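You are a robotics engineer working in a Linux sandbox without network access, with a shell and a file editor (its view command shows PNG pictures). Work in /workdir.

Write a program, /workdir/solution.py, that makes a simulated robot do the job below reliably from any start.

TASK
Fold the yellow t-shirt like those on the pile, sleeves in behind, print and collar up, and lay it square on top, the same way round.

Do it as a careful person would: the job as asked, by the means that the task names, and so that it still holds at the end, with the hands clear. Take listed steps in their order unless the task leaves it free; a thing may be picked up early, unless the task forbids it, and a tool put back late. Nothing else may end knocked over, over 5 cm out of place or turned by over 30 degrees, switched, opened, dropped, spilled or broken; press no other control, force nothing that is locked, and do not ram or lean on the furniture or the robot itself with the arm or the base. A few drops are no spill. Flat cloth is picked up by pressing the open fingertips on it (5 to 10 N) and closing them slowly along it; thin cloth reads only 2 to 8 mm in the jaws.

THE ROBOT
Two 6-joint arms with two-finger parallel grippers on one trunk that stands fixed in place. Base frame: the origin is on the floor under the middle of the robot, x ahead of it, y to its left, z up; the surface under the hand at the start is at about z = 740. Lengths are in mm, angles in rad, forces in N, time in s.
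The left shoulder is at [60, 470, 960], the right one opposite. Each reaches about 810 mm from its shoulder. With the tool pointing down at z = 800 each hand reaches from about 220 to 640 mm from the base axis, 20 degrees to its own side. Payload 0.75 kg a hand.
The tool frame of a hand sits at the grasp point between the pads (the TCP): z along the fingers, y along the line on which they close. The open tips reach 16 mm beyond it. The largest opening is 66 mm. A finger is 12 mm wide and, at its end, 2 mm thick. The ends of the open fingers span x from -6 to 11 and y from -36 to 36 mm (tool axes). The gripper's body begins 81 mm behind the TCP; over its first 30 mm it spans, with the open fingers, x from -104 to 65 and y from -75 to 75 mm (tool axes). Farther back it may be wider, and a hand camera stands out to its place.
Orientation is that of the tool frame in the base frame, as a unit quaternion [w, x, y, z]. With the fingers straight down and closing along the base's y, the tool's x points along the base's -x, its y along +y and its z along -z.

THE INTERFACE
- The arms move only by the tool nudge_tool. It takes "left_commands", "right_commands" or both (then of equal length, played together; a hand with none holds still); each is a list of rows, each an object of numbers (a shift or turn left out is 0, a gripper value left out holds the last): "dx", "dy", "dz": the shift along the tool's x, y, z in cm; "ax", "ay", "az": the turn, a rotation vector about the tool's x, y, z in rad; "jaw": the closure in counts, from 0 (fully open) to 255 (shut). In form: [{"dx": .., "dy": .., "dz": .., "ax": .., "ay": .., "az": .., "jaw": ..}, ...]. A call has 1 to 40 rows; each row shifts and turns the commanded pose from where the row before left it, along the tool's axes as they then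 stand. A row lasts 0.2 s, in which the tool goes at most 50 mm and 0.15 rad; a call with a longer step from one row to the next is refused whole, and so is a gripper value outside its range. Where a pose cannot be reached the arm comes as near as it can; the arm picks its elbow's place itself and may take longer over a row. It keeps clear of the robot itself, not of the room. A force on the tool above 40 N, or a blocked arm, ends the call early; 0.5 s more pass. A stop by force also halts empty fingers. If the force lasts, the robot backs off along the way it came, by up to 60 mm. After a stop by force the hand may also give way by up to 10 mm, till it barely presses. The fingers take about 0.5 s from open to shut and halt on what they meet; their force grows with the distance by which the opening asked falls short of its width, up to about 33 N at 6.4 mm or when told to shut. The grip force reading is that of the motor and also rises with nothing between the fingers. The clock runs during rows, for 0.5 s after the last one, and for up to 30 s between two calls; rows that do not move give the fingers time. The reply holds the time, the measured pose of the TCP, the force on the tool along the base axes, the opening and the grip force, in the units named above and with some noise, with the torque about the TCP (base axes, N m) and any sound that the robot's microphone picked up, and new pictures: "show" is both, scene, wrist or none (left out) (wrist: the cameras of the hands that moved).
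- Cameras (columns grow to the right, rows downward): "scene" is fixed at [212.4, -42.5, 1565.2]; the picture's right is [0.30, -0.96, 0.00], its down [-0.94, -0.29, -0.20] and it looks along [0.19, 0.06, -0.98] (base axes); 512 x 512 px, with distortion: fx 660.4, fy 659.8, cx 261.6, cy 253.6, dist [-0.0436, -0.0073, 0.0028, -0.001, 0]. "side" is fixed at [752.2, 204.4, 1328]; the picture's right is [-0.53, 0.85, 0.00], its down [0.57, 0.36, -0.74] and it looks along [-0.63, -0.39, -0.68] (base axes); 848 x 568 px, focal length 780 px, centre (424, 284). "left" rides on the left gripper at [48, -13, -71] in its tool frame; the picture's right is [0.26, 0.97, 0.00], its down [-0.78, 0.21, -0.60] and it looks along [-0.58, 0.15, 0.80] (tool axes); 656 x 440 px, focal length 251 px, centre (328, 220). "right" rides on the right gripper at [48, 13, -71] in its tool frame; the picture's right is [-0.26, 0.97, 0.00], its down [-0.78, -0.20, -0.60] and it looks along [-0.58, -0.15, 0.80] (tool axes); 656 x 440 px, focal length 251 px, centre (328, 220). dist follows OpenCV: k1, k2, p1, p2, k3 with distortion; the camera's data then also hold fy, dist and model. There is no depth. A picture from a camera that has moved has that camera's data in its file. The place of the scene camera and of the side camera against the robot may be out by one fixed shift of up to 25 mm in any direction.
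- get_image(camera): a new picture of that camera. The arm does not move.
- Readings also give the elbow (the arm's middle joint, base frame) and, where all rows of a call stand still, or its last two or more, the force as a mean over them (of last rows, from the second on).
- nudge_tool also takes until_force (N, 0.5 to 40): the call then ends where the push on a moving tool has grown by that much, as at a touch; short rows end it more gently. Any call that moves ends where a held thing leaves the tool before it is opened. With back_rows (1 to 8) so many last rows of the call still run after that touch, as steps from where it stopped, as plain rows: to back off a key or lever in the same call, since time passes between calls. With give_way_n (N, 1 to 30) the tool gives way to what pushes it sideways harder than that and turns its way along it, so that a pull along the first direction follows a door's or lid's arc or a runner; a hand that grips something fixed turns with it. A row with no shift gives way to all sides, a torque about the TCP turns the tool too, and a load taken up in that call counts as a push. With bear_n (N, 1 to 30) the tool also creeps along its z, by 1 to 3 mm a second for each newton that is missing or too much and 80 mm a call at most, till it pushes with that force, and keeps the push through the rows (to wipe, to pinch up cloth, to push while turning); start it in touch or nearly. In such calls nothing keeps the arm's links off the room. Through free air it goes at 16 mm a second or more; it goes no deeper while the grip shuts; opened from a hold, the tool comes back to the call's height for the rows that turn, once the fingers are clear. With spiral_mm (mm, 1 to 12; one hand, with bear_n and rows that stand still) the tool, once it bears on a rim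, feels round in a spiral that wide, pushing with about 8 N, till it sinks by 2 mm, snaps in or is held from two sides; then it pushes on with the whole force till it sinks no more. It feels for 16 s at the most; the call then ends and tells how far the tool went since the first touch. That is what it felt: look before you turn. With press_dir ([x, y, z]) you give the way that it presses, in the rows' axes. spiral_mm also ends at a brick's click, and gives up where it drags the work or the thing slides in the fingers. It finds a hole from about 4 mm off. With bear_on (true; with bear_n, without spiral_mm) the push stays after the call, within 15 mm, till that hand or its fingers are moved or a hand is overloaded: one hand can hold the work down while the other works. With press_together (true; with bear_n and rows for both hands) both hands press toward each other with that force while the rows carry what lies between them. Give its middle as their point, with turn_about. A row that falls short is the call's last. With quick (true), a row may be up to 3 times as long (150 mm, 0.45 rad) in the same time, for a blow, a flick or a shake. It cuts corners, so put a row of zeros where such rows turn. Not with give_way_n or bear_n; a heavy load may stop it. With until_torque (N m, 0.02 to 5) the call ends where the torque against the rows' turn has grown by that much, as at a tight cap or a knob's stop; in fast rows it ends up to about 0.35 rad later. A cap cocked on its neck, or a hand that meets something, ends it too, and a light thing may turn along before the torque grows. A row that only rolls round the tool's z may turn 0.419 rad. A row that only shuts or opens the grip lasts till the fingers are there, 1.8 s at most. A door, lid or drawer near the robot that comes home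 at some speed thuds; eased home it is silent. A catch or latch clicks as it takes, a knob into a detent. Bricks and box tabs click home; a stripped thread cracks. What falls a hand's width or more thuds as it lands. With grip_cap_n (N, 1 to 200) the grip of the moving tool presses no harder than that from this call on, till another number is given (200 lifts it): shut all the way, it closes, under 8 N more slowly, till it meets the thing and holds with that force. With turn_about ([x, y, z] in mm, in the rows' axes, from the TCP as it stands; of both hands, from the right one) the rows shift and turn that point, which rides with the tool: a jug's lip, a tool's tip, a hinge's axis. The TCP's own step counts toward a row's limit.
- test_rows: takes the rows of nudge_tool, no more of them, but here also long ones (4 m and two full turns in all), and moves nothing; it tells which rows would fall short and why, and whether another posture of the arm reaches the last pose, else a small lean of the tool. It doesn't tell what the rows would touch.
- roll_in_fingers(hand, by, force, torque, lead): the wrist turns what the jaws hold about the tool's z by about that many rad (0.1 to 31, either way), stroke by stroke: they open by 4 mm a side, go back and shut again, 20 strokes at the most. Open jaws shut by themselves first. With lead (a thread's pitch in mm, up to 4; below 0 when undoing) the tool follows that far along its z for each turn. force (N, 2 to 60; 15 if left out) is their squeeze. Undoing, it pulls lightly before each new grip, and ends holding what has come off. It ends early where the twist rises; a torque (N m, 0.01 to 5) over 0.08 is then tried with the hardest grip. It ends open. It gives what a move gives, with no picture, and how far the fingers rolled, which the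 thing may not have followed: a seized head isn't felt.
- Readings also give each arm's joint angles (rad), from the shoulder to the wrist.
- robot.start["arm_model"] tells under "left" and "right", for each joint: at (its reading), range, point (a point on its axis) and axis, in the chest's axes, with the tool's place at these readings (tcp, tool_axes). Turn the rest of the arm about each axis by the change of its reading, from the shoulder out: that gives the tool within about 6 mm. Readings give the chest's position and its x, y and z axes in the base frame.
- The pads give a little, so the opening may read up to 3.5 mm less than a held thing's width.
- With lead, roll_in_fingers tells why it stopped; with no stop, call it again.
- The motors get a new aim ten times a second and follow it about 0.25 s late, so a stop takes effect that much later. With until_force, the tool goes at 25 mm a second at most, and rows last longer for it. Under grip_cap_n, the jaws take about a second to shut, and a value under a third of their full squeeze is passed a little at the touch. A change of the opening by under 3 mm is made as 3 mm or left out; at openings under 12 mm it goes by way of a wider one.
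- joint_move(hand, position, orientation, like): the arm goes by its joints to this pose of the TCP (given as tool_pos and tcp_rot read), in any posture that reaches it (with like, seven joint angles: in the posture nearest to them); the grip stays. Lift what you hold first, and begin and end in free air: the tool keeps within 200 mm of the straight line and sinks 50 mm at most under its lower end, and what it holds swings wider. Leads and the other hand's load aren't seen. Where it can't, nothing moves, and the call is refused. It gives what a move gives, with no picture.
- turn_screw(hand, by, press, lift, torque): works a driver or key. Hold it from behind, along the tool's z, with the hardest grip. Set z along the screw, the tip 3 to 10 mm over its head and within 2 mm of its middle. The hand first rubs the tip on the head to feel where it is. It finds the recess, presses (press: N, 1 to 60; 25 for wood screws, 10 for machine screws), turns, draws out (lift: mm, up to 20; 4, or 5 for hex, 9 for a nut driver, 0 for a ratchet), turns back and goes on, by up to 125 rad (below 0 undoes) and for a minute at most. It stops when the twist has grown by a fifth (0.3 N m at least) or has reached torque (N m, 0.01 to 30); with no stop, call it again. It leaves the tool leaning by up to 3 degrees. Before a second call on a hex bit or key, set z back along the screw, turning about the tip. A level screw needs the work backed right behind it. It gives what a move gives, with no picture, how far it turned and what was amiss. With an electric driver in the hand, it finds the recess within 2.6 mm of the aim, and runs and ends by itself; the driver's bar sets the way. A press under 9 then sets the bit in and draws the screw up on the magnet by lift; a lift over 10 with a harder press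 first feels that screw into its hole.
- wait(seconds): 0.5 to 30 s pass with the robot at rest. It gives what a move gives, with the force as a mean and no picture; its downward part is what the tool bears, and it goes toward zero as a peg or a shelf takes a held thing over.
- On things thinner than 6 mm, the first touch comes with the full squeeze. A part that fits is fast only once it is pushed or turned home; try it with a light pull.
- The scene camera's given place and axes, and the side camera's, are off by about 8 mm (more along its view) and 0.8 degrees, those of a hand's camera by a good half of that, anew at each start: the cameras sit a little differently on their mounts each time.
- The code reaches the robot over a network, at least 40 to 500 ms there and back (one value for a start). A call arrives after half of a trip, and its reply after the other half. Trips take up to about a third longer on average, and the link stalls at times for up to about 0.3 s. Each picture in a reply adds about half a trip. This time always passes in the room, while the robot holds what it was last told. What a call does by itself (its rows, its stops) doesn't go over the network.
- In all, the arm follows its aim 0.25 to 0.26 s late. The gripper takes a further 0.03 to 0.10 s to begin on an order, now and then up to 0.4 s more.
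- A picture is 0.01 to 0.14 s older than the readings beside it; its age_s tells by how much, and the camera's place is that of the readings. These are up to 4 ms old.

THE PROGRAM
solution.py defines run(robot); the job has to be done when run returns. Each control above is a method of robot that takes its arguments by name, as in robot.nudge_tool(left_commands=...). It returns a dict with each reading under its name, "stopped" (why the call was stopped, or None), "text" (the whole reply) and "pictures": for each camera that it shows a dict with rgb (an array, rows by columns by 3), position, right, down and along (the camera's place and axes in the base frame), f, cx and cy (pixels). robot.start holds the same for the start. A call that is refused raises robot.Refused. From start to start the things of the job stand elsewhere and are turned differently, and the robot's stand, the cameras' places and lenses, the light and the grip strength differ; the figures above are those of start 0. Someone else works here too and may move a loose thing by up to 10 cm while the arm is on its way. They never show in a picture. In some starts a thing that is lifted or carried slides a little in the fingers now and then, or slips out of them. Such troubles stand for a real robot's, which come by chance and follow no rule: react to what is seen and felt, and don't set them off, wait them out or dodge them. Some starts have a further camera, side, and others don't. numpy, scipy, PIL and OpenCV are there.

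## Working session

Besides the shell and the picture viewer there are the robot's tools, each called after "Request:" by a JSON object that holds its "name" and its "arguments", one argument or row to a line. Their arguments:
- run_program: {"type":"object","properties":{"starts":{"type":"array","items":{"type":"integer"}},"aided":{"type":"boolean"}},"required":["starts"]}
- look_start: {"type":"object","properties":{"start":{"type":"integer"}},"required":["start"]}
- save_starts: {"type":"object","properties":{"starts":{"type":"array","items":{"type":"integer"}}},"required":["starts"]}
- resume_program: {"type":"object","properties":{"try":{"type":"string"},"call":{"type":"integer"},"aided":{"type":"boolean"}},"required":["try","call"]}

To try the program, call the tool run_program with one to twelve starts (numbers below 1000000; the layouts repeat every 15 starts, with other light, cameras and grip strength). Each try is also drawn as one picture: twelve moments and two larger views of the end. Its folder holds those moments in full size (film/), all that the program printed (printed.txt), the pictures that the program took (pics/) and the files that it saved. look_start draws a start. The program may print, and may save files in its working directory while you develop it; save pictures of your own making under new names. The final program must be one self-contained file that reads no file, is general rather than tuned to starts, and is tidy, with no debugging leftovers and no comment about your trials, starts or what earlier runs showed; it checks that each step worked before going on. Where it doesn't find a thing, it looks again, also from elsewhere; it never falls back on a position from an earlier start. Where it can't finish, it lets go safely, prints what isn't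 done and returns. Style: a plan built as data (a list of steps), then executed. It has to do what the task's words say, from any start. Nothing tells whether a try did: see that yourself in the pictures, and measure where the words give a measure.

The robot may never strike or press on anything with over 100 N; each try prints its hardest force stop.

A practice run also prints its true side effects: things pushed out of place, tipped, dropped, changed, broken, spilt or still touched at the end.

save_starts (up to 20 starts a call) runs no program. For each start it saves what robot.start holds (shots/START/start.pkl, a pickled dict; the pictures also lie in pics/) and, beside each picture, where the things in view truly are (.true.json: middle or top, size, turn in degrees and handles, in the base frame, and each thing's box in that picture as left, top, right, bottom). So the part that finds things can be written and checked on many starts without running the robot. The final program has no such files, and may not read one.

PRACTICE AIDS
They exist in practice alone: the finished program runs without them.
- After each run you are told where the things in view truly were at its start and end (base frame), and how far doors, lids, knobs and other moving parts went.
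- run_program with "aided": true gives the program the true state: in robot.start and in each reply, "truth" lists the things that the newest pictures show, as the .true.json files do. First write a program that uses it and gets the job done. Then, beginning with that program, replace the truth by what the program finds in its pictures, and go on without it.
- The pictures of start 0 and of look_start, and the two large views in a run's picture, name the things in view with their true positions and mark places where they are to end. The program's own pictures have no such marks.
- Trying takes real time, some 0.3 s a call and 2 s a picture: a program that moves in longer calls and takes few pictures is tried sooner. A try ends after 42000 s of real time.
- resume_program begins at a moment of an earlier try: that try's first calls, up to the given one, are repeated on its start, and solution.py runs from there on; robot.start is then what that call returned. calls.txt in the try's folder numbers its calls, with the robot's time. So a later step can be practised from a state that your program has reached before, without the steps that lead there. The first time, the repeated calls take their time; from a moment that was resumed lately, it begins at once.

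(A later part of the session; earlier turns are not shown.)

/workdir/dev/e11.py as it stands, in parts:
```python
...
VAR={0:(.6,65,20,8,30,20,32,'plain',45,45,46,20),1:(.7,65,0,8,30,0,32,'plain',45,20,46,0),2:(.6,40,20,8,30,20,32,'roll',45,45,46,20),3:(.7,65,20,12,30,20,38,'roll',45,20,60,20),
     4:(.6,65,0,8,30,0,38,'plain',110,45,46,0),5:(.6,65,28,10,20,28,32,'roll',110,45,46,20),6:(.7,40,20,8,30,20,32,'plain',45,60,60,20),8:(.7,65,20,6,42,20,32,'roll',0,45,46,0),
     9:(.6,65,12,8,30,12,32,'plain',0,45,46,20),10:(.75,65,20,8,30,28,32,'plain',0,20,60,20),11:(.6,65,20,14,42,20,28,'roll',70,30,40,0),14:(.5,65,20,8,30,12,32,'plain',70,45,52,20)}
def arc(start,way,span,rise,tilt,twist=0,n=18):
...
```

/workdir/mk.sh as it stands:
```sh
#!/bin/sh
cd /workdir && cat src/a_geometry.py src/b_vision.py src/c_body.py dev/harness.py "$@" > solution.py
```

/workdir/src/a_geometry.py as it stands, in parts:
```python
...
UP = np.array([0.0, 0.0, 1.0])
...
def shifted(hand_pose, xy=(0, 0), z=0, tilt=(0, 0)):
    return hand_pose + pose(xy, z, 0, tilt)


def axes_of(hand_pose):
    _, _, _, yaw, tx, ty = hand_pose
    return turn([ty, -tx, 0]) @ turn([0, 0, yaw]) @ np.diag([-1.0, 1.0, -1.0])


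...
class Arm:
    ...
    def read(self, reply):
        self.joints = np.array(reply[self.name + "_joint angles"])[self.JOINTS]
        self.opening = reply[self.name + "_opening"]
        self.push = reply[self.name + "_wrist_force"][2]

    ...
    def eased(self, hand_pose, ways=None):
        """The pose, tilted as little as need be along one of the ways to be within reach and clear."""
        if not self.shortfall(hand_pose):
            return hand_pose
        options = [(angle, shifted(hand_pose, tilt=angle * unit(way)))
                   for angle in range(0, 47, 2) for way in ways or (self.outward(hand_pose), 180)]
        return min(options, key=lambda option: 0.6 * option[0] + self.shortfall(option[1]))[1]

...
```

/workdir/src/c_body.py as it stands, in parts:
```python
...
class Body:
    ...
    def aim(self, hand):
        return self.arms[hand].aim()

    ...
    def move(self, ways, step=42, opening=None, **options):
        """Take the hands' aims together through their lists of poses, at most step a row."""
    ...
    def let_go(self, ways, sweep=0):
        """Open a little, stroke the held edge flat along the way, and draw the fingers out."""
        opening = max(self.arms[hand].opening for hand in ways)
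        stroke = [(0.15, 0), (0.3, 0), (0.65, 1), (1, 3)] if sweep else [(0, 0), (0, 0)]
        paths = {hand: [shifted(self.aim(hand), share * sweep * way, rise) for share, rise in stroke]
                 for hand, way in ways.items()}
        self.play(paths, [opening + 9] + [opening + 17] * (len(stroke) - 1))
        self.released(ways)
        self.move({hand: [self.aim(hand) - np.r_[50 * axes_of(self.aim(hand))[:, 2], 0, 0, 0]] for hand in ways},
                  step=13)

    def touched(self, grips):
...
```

```bash
cd /workdir; python3 - <<'E'
s=open('src/c_body.py').read()
s=s.replace('''        self.move({hand: [self.aim(hand) - np.r_[50 * axes_of(self.aim(hand))[:, 2], 0, 0, 0]] for hand in ways},
                  step=13)
''','''        away = {hand: 25 * (UP - axes_of(self.aim(hand))[:, 2]) for hand in ways}
        self.move({hand: [self.arms[hand].eased(shifted(self.aim(hand), way[:2], way[2]))]
                   for hand, way in away.items()}, step=13)
''')
open('src/c_body.py','w').write(s)
s=open('dev/e11.py').read()
s=s.replace("8:(.7,65,20,6,42,","8:(.7,65,20,6,30,").replace("11:(.6,65,20,14,42,","11:(.6,65,20,14,30,")
open('dev/e11.py','w').write(s)
E
./mk.sh dev/e11.py; for s in 0 5 8 11; do NW=60 python3 dev/fake.py $s 2>&1 | sed 's/[()]//g' | awk '/time|joint|near|Error|!!/ || ($3+0>12)' | cut -c1-150 | head -6; done
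```

```text
0 time 244 warnings 2
5 time 247 warnings 1
8 time 244 warnings 3
11 time 245 warnings 1
```

Request:
{"name": "run_program", "arguments": {
  "starts": [0,1,2,3,4,5,6,8,9,10,11,14],
  "aided": true
}}

```text
start 0: the program ran to its end; ended at 370 s after 277 calls; force stops 0; side effects: none; picture: runs/013_start0/film.png
truly, at the start (base frame, mm): yellow t-shirt middle [450.0, 47.0, 742.0], its own corners (two of the hem, then the upper outer ends) [[217.0, -118.0, 742.0], [220.0, 215.0, 742.0], [567.0, 298.0, 743.0], [563.0, -207.0, 743.0]], the middle of its top edge [653.0, 45.0, 742.0], 100% lying open; folded yellow t-shirt middle [393.0, -441.0, 792.0], turned -79.0 degrees; folded yellow t-shirt middle [405.0, -435.0, 771.0], turned -78.0 degrees; folded yellow t-shirt middle [398.0, -431.0, 750.0], turned -81.0 degrees
truly, at the end (base frame, mm): yellow t-shirt middle [402.0, -451.0, 809.0], its own corners (two of the hem, then the upper outer ends) [[478.0, -381.0, 753.0], [461.0, -472.0, 758.0], [458.0, -421.0, 774.0], [442.0, -438.0, 788.0]], the middle of its top edge [477.0, -433.0, 758.0], 22% lying open; folded yellow t-shirt middle [290.0, -458.0, 792.0], turned -83.0 degrees; folded yellow t-shirt middle [339.0, -448.0, 771.0], turned -82.0 degrees; folded yellow t-shirt middle [340.0, -444.0, 750.0], turned -84.0 degrees

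start 1: the program ran to its end; ended at 332 s after 274 calls; force stops 0; side effects: lab pile is still touched; picture: runs/013_start1/film.png
truly, at the start (base frame, mm): yellow t-shirt middle [427.0, -38.0, 742.0], its own corners (two of the hem, then the upper outer ends) [[200.0, -210.0, 742.0], [192.0, 123.0, 742.0], [536.0, 217.0, 743.0], [548.0, -288.0, 743.0]], the middle of its top edge [630.0, -33.0, 742.0], 100% lying open; folded yellow t-shirt middle [373.0, -454.0, 792.0], turned -113.0 degrees; folded yellow t-shirt middle [380.0, -459.0, 771.0], turned -112.0 degrees; folded yellow t-shirt middle [376.0, -449.0, 750.0], turned -114.0 degrees
truly, at the end (base frame, mm): yellow t-shirt middle [387.0, -459.0, 814.0], its own corners (two of the hem, then the upper outer ends) [[479.0, -457.0, 770.0], [422.0, -505.0, 797.0], [454.0, -493.0, 780.0], [447.0, -494.0, 773.0]], the middle of its top edge [450.0, -504.0, 784.0], 23% lying open; folded yellow t-shirt middle [305.0, -423.0, 792.0], turned -114.0 degrees; folded yellow t-shirt middle [334.0, -437.0, 771.0], turned -113.0 degrees; folded yellow t-shirt middle [348.0, -436.0, 750.0], turned -116.0 degrees

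start 2: the program ran to its end; ended at 404 s after 271 calls; force stops 0; side effects: lab pile is still touched; picture: runs/013_start2/film.png
truly, at the start (base frame, mm): yellow t-shirt middle [441.0, -34.0, 742.0], its own corners (two of the hem, then the upper outer ends) [[199.0, -184.0, 742.0], [221.0, 148.0, 742.0], [573.0, 210.0, 743.0], [538.0, -293.0, 743.0]], the middle of its top edge [643.0, -47.0, 742.0], 100% lying open; folded yellow t-shirt middle [368.0, -488.0, 792.0], turned -88.0 degrees; folded yellow t-shirt middle [380.0, -488.0, 771.0], turned -87.0 degrees; folded yellow t-shirt middle [373.0, -484.0, 750.0], turned -89.0 degrees
truly, at the end (base frame, mm): yellow t-shirt middle [355.0, -496.0, 815.0], its own corners (two of the hem, then the upper outer ends) [[454.0, -478.0, 760.0], [438.0, -559.0, 766.0], [383.0, -478.0, 829.0], [362.0, -529.0, 816.0]], the middle of its top edge [461.0, -508.0, 813.0], 24% lying open; folded yellow t-shirt middle [288.0, -487.0, 792.0], turned -92.0 degrees; folded yellow t-shirt middle [319.0, -490.0, 771.0], turned -92.0 degrees; folded yellow t-shirt middle [321.0, -488.0, 750.0], turned -94.0 degrees

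start 3: the program ran to its end; ended at 350 s after 273 calls; force stops 0; side effects: none; picture: runs/013_start3/film.png
truly, at the start (base frame, mm): yellow t-shirt middle [462.0, 154.0, 742.0], its own corners (two of the hem, then the upper outer ends) [[279.0, -65.0, 742.0], [196.0, 257.0, 742.0], [510.0, 426.0, 743.0], [636.0, -62.0, 743.0]], the middle of its top edge [658.0, 204.0, 742.0], 100% lying open; folded yellow t-shirt middle [412.0, -341.0, 792.0], turned -100.0 degrees; folded yellow t-shirt middle [421.0, -351.0, 771.0], turned -99.0 degrees; folded yellow t-shirt middle [416.0, -345.0, 750.0], turned -101.0 degrees
truly, at the end (base frame, mm): yellow t-shirt middle [385.0, -328.0, 818.0], its own corners (two of the hem, then the upper outer ends) [[512.0, -328.0, 819.0], [494.0, -386.0, 813.0], [403.0, -293.0, 820.0], [400.0, -353.0, 808.0]], the middle of its top edge [478.0, -344.0, 841.0], 25% lying open; folded yellow t-shirt middle [387.0, -337.0, 792.0], turned -100.0 degrees; folded yellow t-shirt middle [421.0, -351.0, 771.0], turned -99.0 degrees; folded yellow t-shirt middle [416.0, -345.0, 750.0], turned -101.0 degrees

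start 4: the program ran to its end; ended at 401 s after 275 calls; force stops 0; side effects: none; picture: runs/013_start4/film.png
truly, at the start (base frame, mm): yellow t-shirt middle [470.0, 106.0, 742.0], its own corners (two of the hem, then the upper outer ends) [[233.0, -53.0, 742.0], [244.0, 280.0, 742.0], [593.0, 354.0, 743.0], [576.0, -150.0, 743.0]], the middle of its top edge [673.0, 99.0, 742.0], 100% lying open; folded yellow t-shirt middle [351.0, -304.0, 792.0], turned -88.0 degrees; folded yellow t-shirt middle [364.0, -303.0, 771.0], turned -87.0 degrees; folded yellow t-shirt middle [357.0, -300.0, 750.0], turned -89.0 degrees
truly, at the end (base frame, mm): yellow t-shirt middle [356.0, -305.0, 822.0], its own corners (two of the hem, then the upper outer ends) [[443.0, -268.0, 801.0], [461.0, -333.0, 800.0], [426.0, -271.0, 835.0], [413.0, -340.0, 817.0]], the middle of its top edge [441.0, -301.0, 821.0], 23% lying open; folded yellow t-shirt middle [320.0, -304.0, 792.0], turned -88.0 degrees; folded yellow t-shirt middle [364.0, -303.0, 771.0], turned -87.0 degrees; folded yellow t-shirt middle [357.0, -300.0, 750.0], turned -89.0 degrees

start 5: the program ran to its end; ended at 394 s after 275 calls; force stops 0; side effects: lab pile is still touched; picture: runs/013_start5/film.png
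truly, at the start (base frame, mm): yellow t-shirt middle [414.0, -38.0, 742.0], its own corners (two of the hem, then the upper outer ends) [[180.0, -201.0, 742.0], [185.0, 132.0, 742.0], [533.0, 212.0, 743.0], [525.0, -292.0, 743.0]], the middle of its top edge [617.0, -42.0, 742.0], 100% lying open; folded yellow t-shirt middle [323.0, -476.0, 792.0], turned -89.0 degrees; folded yellow t-shirt middle [336.0, -476.0, 771.0], turned -88.0 degrees; folded yellow t-shirt middle [328.0, -472.0, 750.0], turned -90.0 degrees
truly, at the end (base frame, mm): yellow t-shirt middle [350.0, -475.0, 821.0], its own corners (two of the hem, then the upper outer ends) [[437.0, -450.0, 783.0], [444.0, -506.0, 781.0], [416.0, -464.0, 825.0], [415.0, -502.0, 802.0]], the middle of its top edge [434.0, -498.0, 810.0], 22% lying open; folded yellow t-shirt middle [288.0, -476.0, 792.0], turned -89.0 degrees; folded yellow t-shirt middle [336.0, -476.0, 771.0], turned -88.0 degrees; folded yellow t-shirt middle [328.0, -472.0, 750.0], turned -90.0 degrees

start 6: the program ran to its end; ended at 333 s after 279 calls; force stops 0; side effects: none; picture: runs/013_start6/film.png
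truly, at the start (base frame, mm): yellow t-shirt middle [427.0, -68.0, 742.0], its own corners (two of the hem, then the upper outer ends) [[196.0, -235.0, 742.0], [195.0, 98.0, 742.0], [542.0, 184.0, 743.0], [542.0, -320.0, 743.0]], the middle of its top edge [630.0, -68.0, 742.0], 100% lying open; folded yellow t-shirt middle [437.0, -528.0, 792.0], turned -115.0 degrees; folded yellow t-shirt middle [443.0, -531.0, 771.0], turned -114.0 degrees; folded yellow t-shirt middle [440.0, -522.0, 750.0], turned -117.0 degrees
truly, at the end (base frame, mm): yellow t-shirt middle [413.0, -507.0, 817.0], its own corners (two of the hem, then the upper outer ends) [[533.0, -514.0, 810.0], [502.0, -561.0, 810.0], [446.0, -486.0, 832.0], [419.0, -540.0, 817.0]], the middle of its top edge [509.0, -562.0, 815.0], 27% lying open; folded yellow t-shirt middle [409.0, -517.0, 792.0], turned -115.0 degrees; folded yellow t-shirt middle [443.0, -531.0, 771.0], turned -114.0 degrees; folded yellow t-shirt middle [440.0, -522.0, 750.0], turned -117.0 degrees

start 8: the program ran to its end; ended at 376 s after 276 calls; force stops 0; side effects: none; picture: runs/013_start8/film.png
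truly, at the start (base frame, mm): yellow t-shirt middle [439.0, 106.0, 742.0], its own corners (two of the hem, then the upper outer ends) [[205.0, -57.0, 742.0], [211.0, 276.0, 742.0], [559.0, 356.0, 743.0], [549.0, -149.0, 743.0]], the middle of its top edge [642.0, 102.0, 742.0], 100% lying open; folded yellow t-shirt middle [465.0, -332.0, 792.0], turned -69.0 degrees; folded yellow t-shirt middle [476.0, -333.0, 771.0], turned -68.0 degrees; folded yellow t-shirt middle [469.0, -328.0, 750.0], turned -70.0 degrees
truly, at the end (base frame, mm): yellow t-shirt middle [465.0, -331.0, 825.0], its own corners (two of the hem, then the upper outer ends) [[532.0, -307.0, 807.0], [540.0, -310.0, 807.0], [501.0, -309.0, 832.0], [522.0, -346.0, 836.0]], the middle of its top edge [548.0, -304.0, 845.0], 22% lying open; folded yellow t-shirt middle [465.0, -333.0, 792.0], turned -69.0 degrees; folded yellow t-shirt middle [476.0, -333.0, 771.0], turned -68.0 degrees; folded yellow t-shirt middle [469.0, -328.0, 750.0], turned -70.0 degrees

start 9: the program ran to its end; ended at 336 s after 279 calls; force stops 0; side effects: none; picture: runs/013_start9/film.png
truly, at the start (base frame, mm): yellow t-shirt middle [429.0, 23.0, 742.0], its own corners (two of the hem, then the upper outer ends) [[181.0, -117.0, 742.0], [217.0, 214.0, 742.0], [569.0, 261.0, 742.0], [515.0, -240.0, 743.0]], the middle of its top edge [631.0, 1.0, 742.0], 100% lying open; folded yellow t-shirt middle [339.0, -400.0, 792.0], turned -69.0 degrees; folded yellow t-shirt middle [350.0, -401.0, 771.0], turned -68.0 degrees; folded yellow t-shirt middle [342.0, -396.0, 750.0], turned -70.0 degrees
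truly, at the end (base frame, mm): yellow t-shirt middle [356.0, -391.0, 824.0], its own corners (two of the hem, then the upper outer ends) [[401.0, -340.0, 804.0], [412.0, -404.0, 804.0], [413.0, -349.0, 828.0], [412.0, -395.0, 815.0]], the middle of its top edge [453.0, -382.0, 805.0], 24% lying open; folded yellow t-shirt middle [339.0, -400.0, 792.0], turned -69.0 degrees; folded yellow t-shirt middle [350.0, -401.0, 771.0], turned -68.0 degrees; folded yellow t-shirt middle [342.0, -396.0, 750.0], turned -70.0 degrees

start 10: the program ran to its end; ended at 442 s after 279 calls; force stops 0; side effects: none; picture: runs/013_start10/film.png
truly, at the start (base frame, mm): yellow t-shirt middle [447.0, 139.0, 742.0], its own corners (two of the hem, then the upper outer ends) [[228.0, -43.0, 742.0], [204.0, 289.0, 742.0], [544.0, 399.0, 743.0], [580.0, -104.0, 743.0]], the middle of its top edge [649.0, 154.0, 742.0], 100% lying open; folded yellow t-shirt middle [399.0, -294.0, 792.0], turned -95.0 degrees; folded yellow t-shirt middle [409.0, -300.0, 771.0], turned -94.0 degrees; folded yellow t-shirt middle [403.0, -296.0, 750.0], turned -96.0 degrees
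truly, at the end (base frame, mm): yellow t-shirt middle [369.0, -291.0, 818.0], its own corners (two of the hem, then the upper outer ends) [[476.0, -295.0, 818.0], [465.0, -318.0, 813.0], [405.0, -267.0, 829.0], [391.0, -322.0, 814.0]], the middle of its top edge [476.0, -304.0, 845.0], 26% lying open; folded yellow t-shirt middle [399.0, -294.0, 792.0], turned -95.0 degrees; folded yellow t-shirt middle [409.0, -300.0, 771.0], turned -94.0 degrees; folded yellow t-shirt middle [403.0, -296.0, 750.0], turned -96.0 degrees

start 11: the program ran to its end; ended at 355 s after 271 calls; force stops 0; side effects: none; picture: runs/013_start11/film.png
truly, at the start (base frame, mm): yellow t-shirt middle [459.0, 93.0, 742.0], its own corners (two of the hem, then the upper outer ends) [[229.0, -75.0, 742.0], [227.0, 258.0, 742.0], [572.0, 346.0, 743.0], [576.0, -159.0, 743.0]], the middle of its top edge [662.0, 94.0, 742.0], 100% lying open; folded yellow t-shirt middle [421.0, -396.0, 792.0], turned -105.0 degrees; folded yellow t-shirt middle [430.0, -405.0, 771.0], turned -103.0 degrees; folded yellow t-shirt middle [425.0, -396.0, 750.0], turned -106.0 degrees
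truly, at the end (base frame, mm): yellow t-shirt middle [447.0, -401.0, 815.0], its own corners (two of the hem, then the upper outer ends) [[508.0, -403.0, 811.0], [535.0, -488.0, 787.0], [572.0, -402.0, 769.0], [537.0, -321.0, 780.0]], the middle of its top edge [520.0, -423.0, 805.0], 28% lying open; folded yellow t-shirt middle [410.0, -395.0, 792.0], turned -103.0 degrees; folded yellow t-shirt middle [430.0, -405.0, 771.0], turned -103.0 degrees; folded yellow t-shirt middle [425.0, -396.0, 750.0], turned -106.0 degrees
!! ['side_fold', 'follow', 'move'] stopped in row 6 (right hand): the held thing left the tool; the commanded pose is now the

start 14: the program ran to its end; ended at 320 s after 277 calls; force stops 0; side effects: none; picture: runs/013_start14/film.png
truly, at the start (base frame, mm): yellow t-shirt middle [462.0, 153.0, 742.0], its own corners (two of the hem, then the upper outer ends) [[276.0, -63.0, 742.0], [198.0, 261.0, 742.0], [515.0, 426.0, 743.0], [633.0, -65.0, 743.0]], the middle of its top edge [659.0, 201.0, 742.0], 100% lying open; folded yellow t-shirt middle [462.0, -299.0, 792.0], turned -97.0 degrees; folded yellow t-shirt middle [471.0, -307.0, 771.0], turned -96.0 degrees; folded yellow t-shirt middle [466.0, -303.0, 750.0], turned -99.0 degrees
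truly, at the end (base frame, mm): yellow t-shirt middle [455.0, -302.0, 810.0], its own corners (two of the hem, then the upper outer ends) [[544.0, -238.0, 762.0], [534.0, -301.0, 774.0], [475.0, -311.0, 809.0], [465.0, -330.0, 813.0]], the middle of its top edge [530.0, -321.0, 777.0], 24% lying open; folded yellow t-shirt middle [342.0, -282.0, 792.0], turned -99.0 degrees; folded yellow t-shirt middle [388.0, -298.0, 760.0], turned -100.0 degrees; folded yellow t-shirt middle [465.0, -303.0, 750.0], turned -99.0 degrees
```

```bash
cd /workdir; python3 dev/sheet.py 013 half,end 6 300; cp tmp/m.png tmp/m1.png; python3 dev/sheet.py 013 foldA:.1:.3:.9:.75,foldB 4 450; grep -h " box\|missed\|!!" runs/013_start{0,1,2,3,4,5,6,8,9,10,11,14}/log.txt | cut -c1-80 | paste - - - | sed 's/ box//g'
```

```text
foldB [338.7 -78.5] 90.2 [444.4 196.   32.9]	back [274.8  11.4] 1.9 [445.8 186.5  31.3]	half [367.8  25.8] -1.3 [224.7 199.3   9.2]
foldB [328.9 -78.9] 89.4 [443.4 194.5  43.3]	back [277.1  11. ] 2.7 [444.9 186.5  33.9]	half [365.9  20.9] 2.2 [229.  196.2  17.4]
foldB [338.4 -78.5] 91.1 [445.  192.   20.1]	back [271.4  -1.4] 5.2 [448.1 179.4  10.9]	half [362.7   9.5] 0.5 [221.7 189.4   4.5]
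foldB [340.5 -75.4] 91.1 [442.2 192.7  41.5]	back [275.7   6.1] 3.8 [445.5 183.5  20.9]	half [370.8  13.6] -1.4 [221.9 195.    8.4]
foldB [337.4 -80.2] 91.4 [444.  188.2  40. ]	back [274.8   5.2] 2.9 [448.9 178.5  29.2]	half [370.3  14.2] -1.2 [223.2 188.8  12.9]
foldB [322.1 -84.3] 87.6 [444.4 192.7  34.1]	back [275.2   3. ] 4.4 [444.4 182.1  27.8]	half [362.6  24.2] 0.8 [223.6 195.9  21.9]
foldB [346.3 -73.1] 91.0 [444.5 195.8  16.3]	back [275.9   7.7] 4.6 [446.9 181.3   7.9]	half [366.8  26.7] 1.5 [220.9 189.   -0.5]
foldB [332.4 -78.2] 88.7 [445.8 195.7  27. ]	back [279.5   3.9] 2.5 [445.4 189.1  15.8]	half [366.5  12.6] -0.6 [225.3 201.   19.7]
foldB [338.8 -76.8] 90.3 [445.1 200.3  51.1]	back [271.9   3.8] 5.2 [442.9 194.3  30.2]	half [360.2  15.8] 3.6 [227.3 201.    8. ]
foldB [361.  -70.5] 94.3 [442.9 196.7  32.2]	back [278.4   2. ] 4.0 [447.3 182.2  -9.5]	half [374.    7.7] 0.6 [221.4 200.7   9.6]
   !! stopped in row 6 (right hand): the held thing left the tool; the commanded	foldB [326.8 -80.3] 91.1 [448 185   0]	back [288.5 -53.6] 9.1 [447.9 225.1 -46.8]
half [381.6 -33.9] 4.8 [231.1 271.5  33.7]	foldB [328.4 -78. ] 89.8 [441.6 195.8  40.9]	back [274.1   8.2] 2.4 [443.9 187.7   5.3]
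half [369.4  15.6] -1.5 [221.5 197.2  -3.3]		
```

View /workdir/tmp/m1.png

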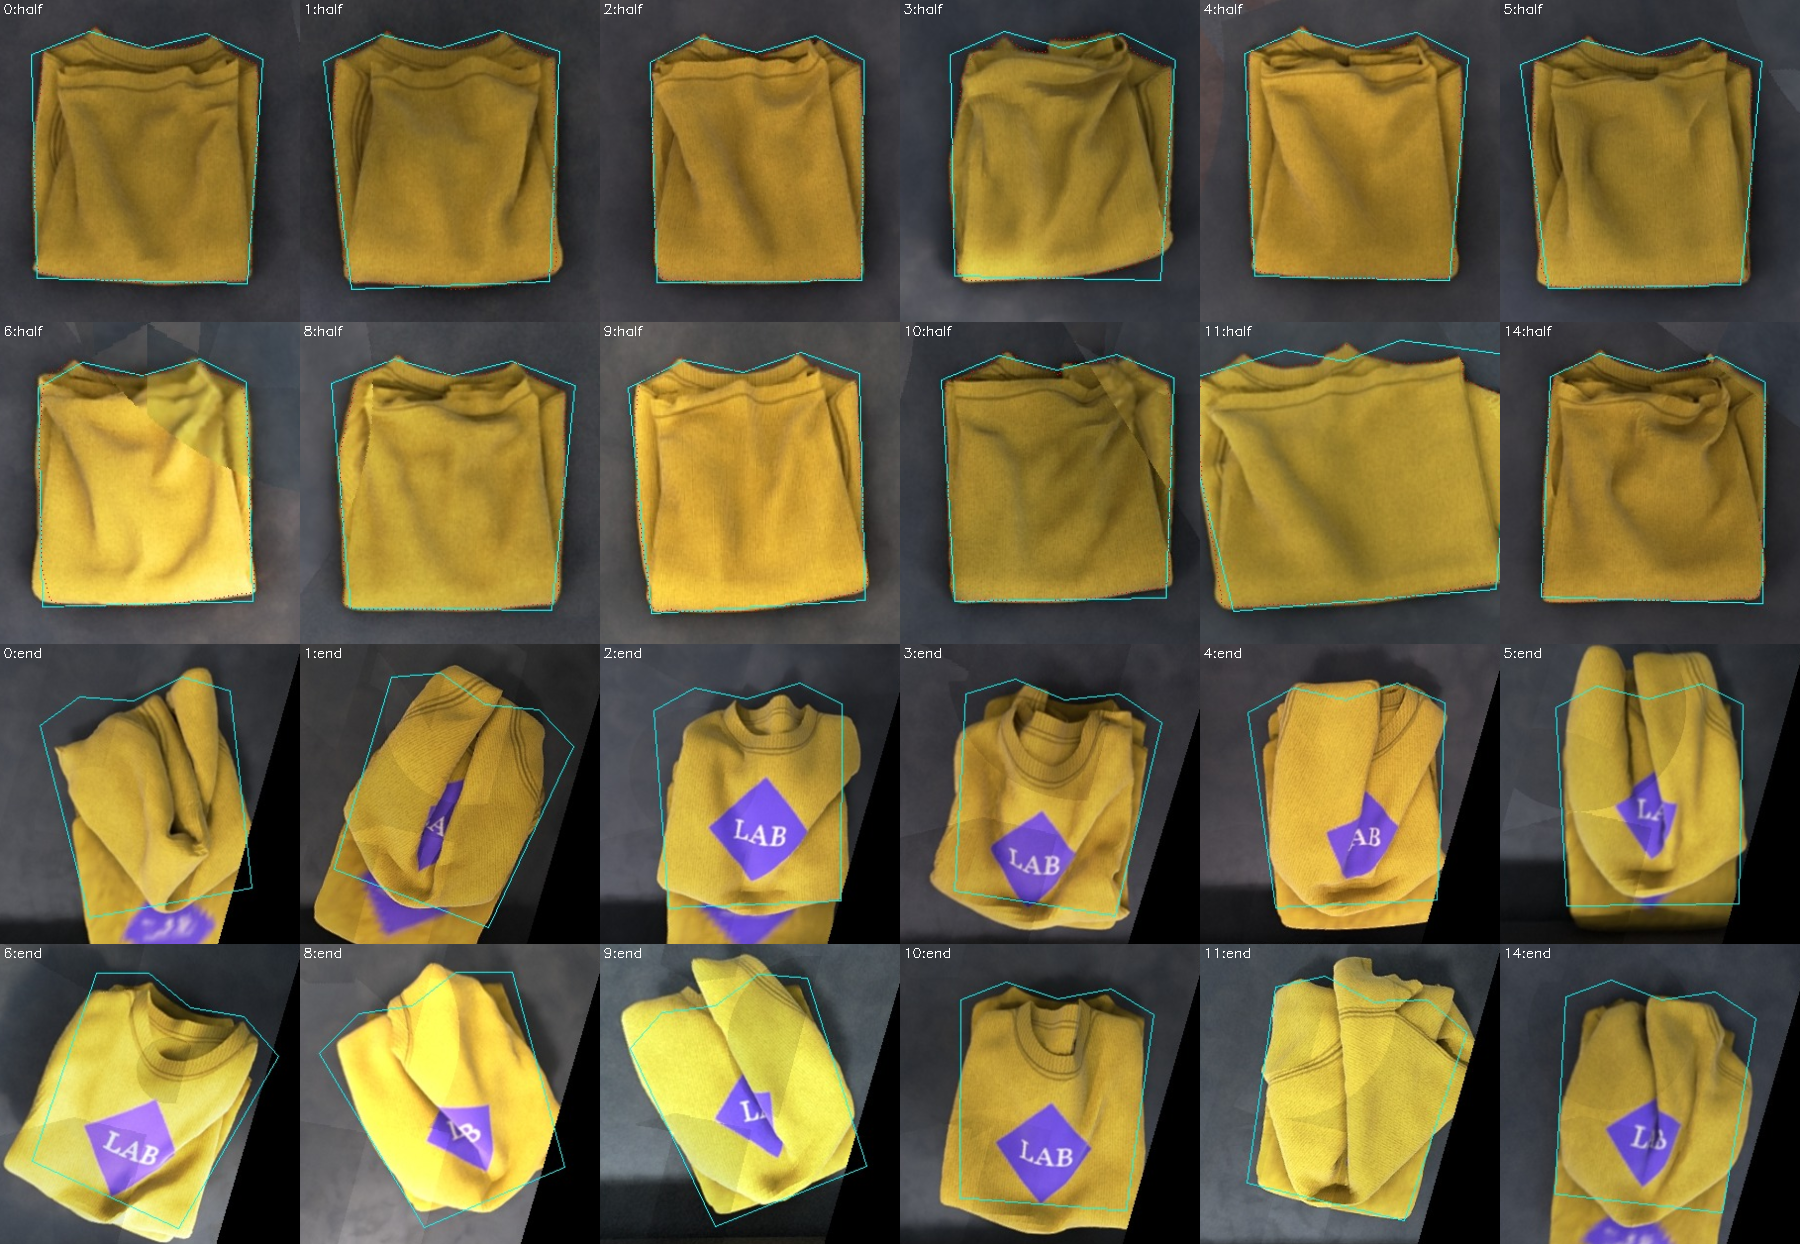

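View /workdir/tmp/m.png

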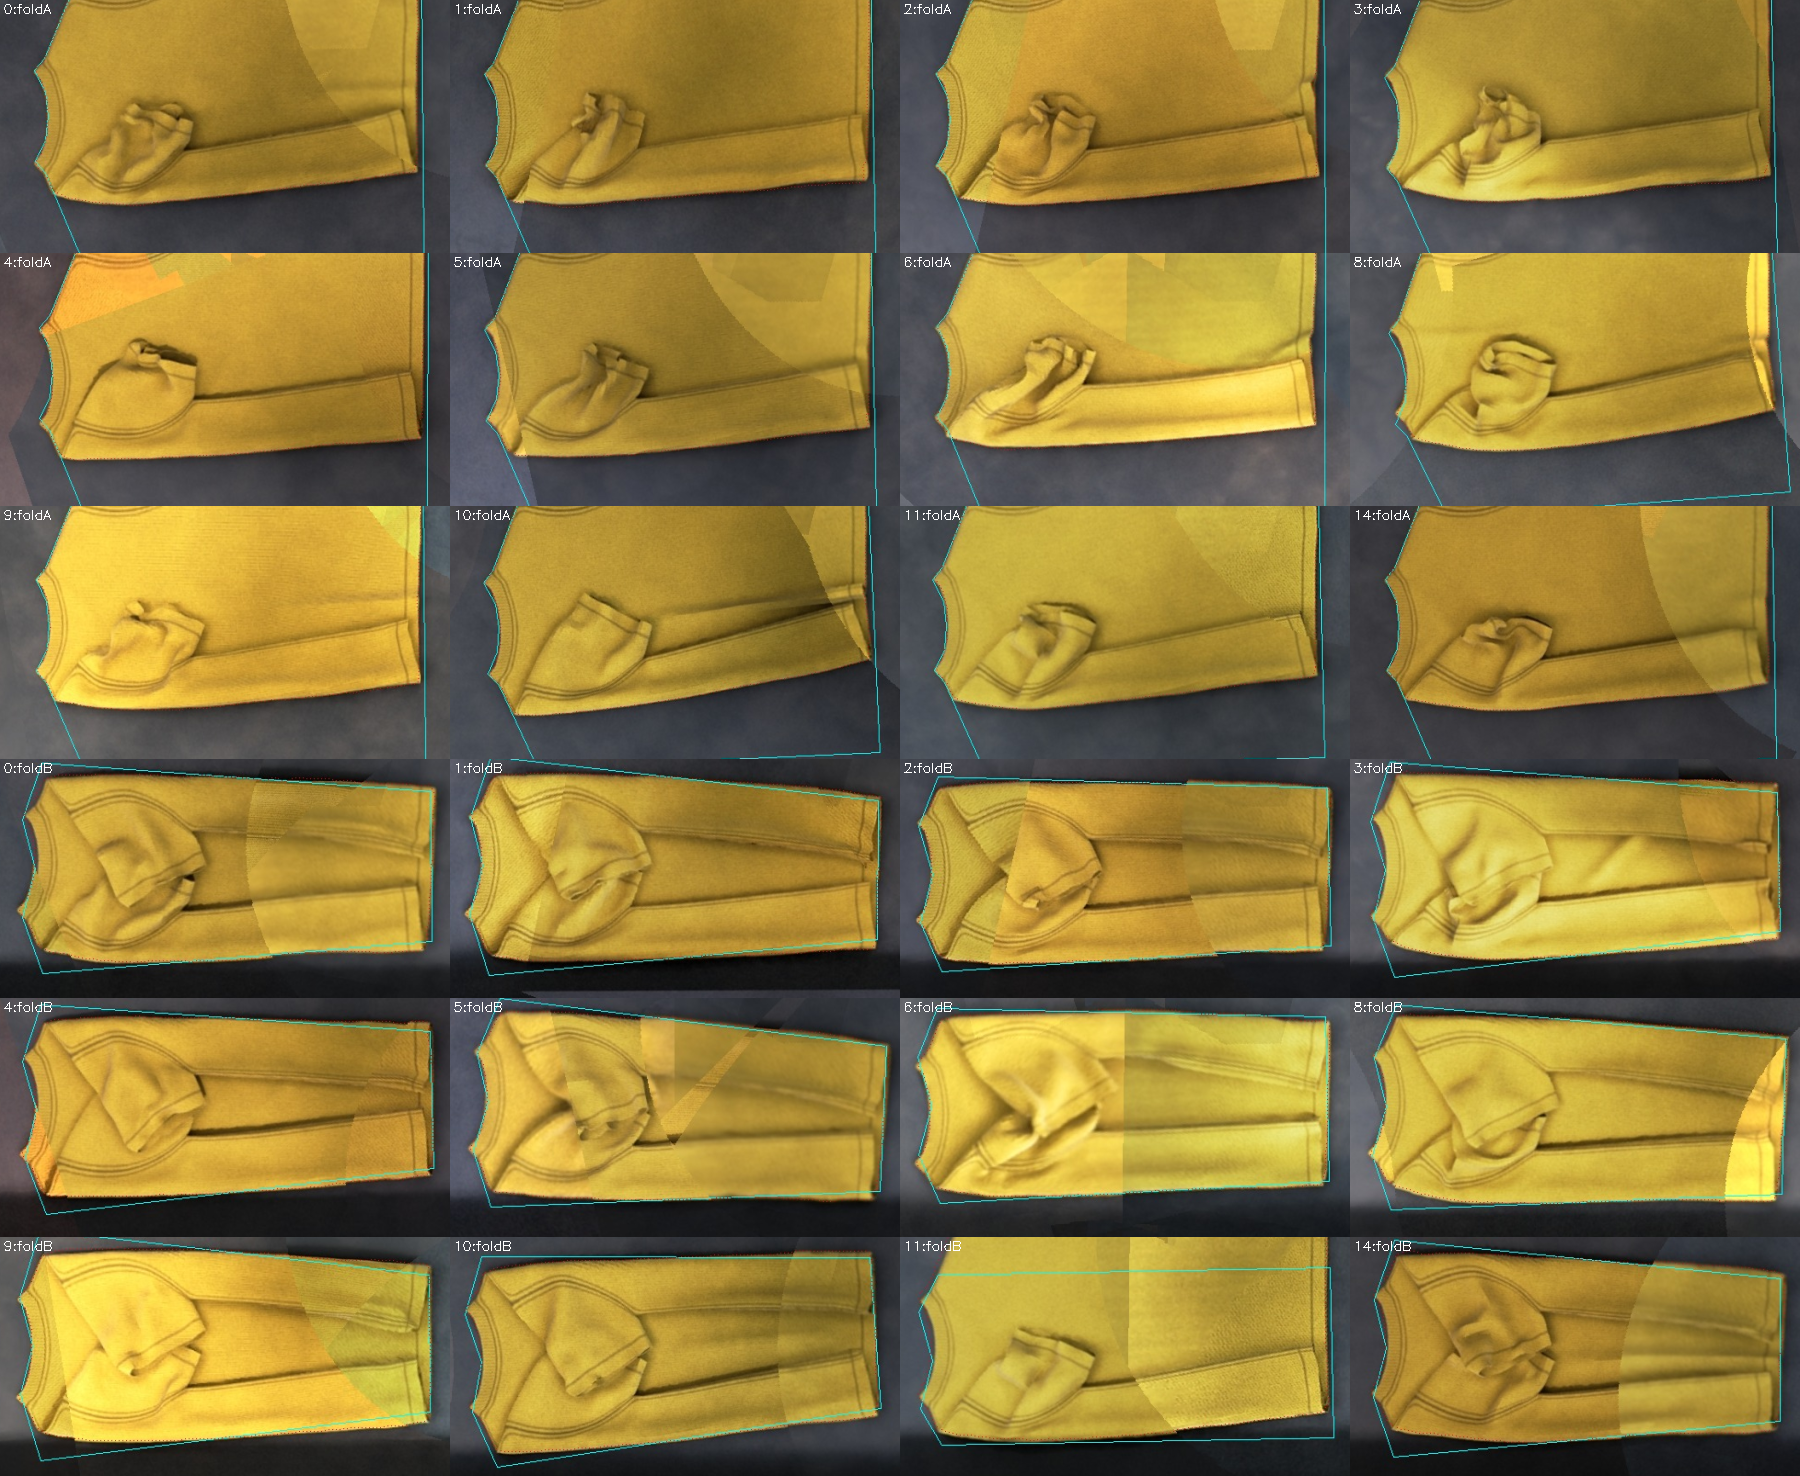

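```bash
cd /workdir; python3 dev/sheet.py 013 F1_right,Flift_side,Fup_side,Fup_right,Fover_right,Fedge_right,F2_right,F3_right 6 300 10 6 3 2 9 8; cp tmp/m.png tmp/m1.png; python3 dev/sheet.py 013 A1_left,A2_left,A3_left,B1_left,B2_left 6 300 10 1 4 0 6 14
```

```text
(no output)
```

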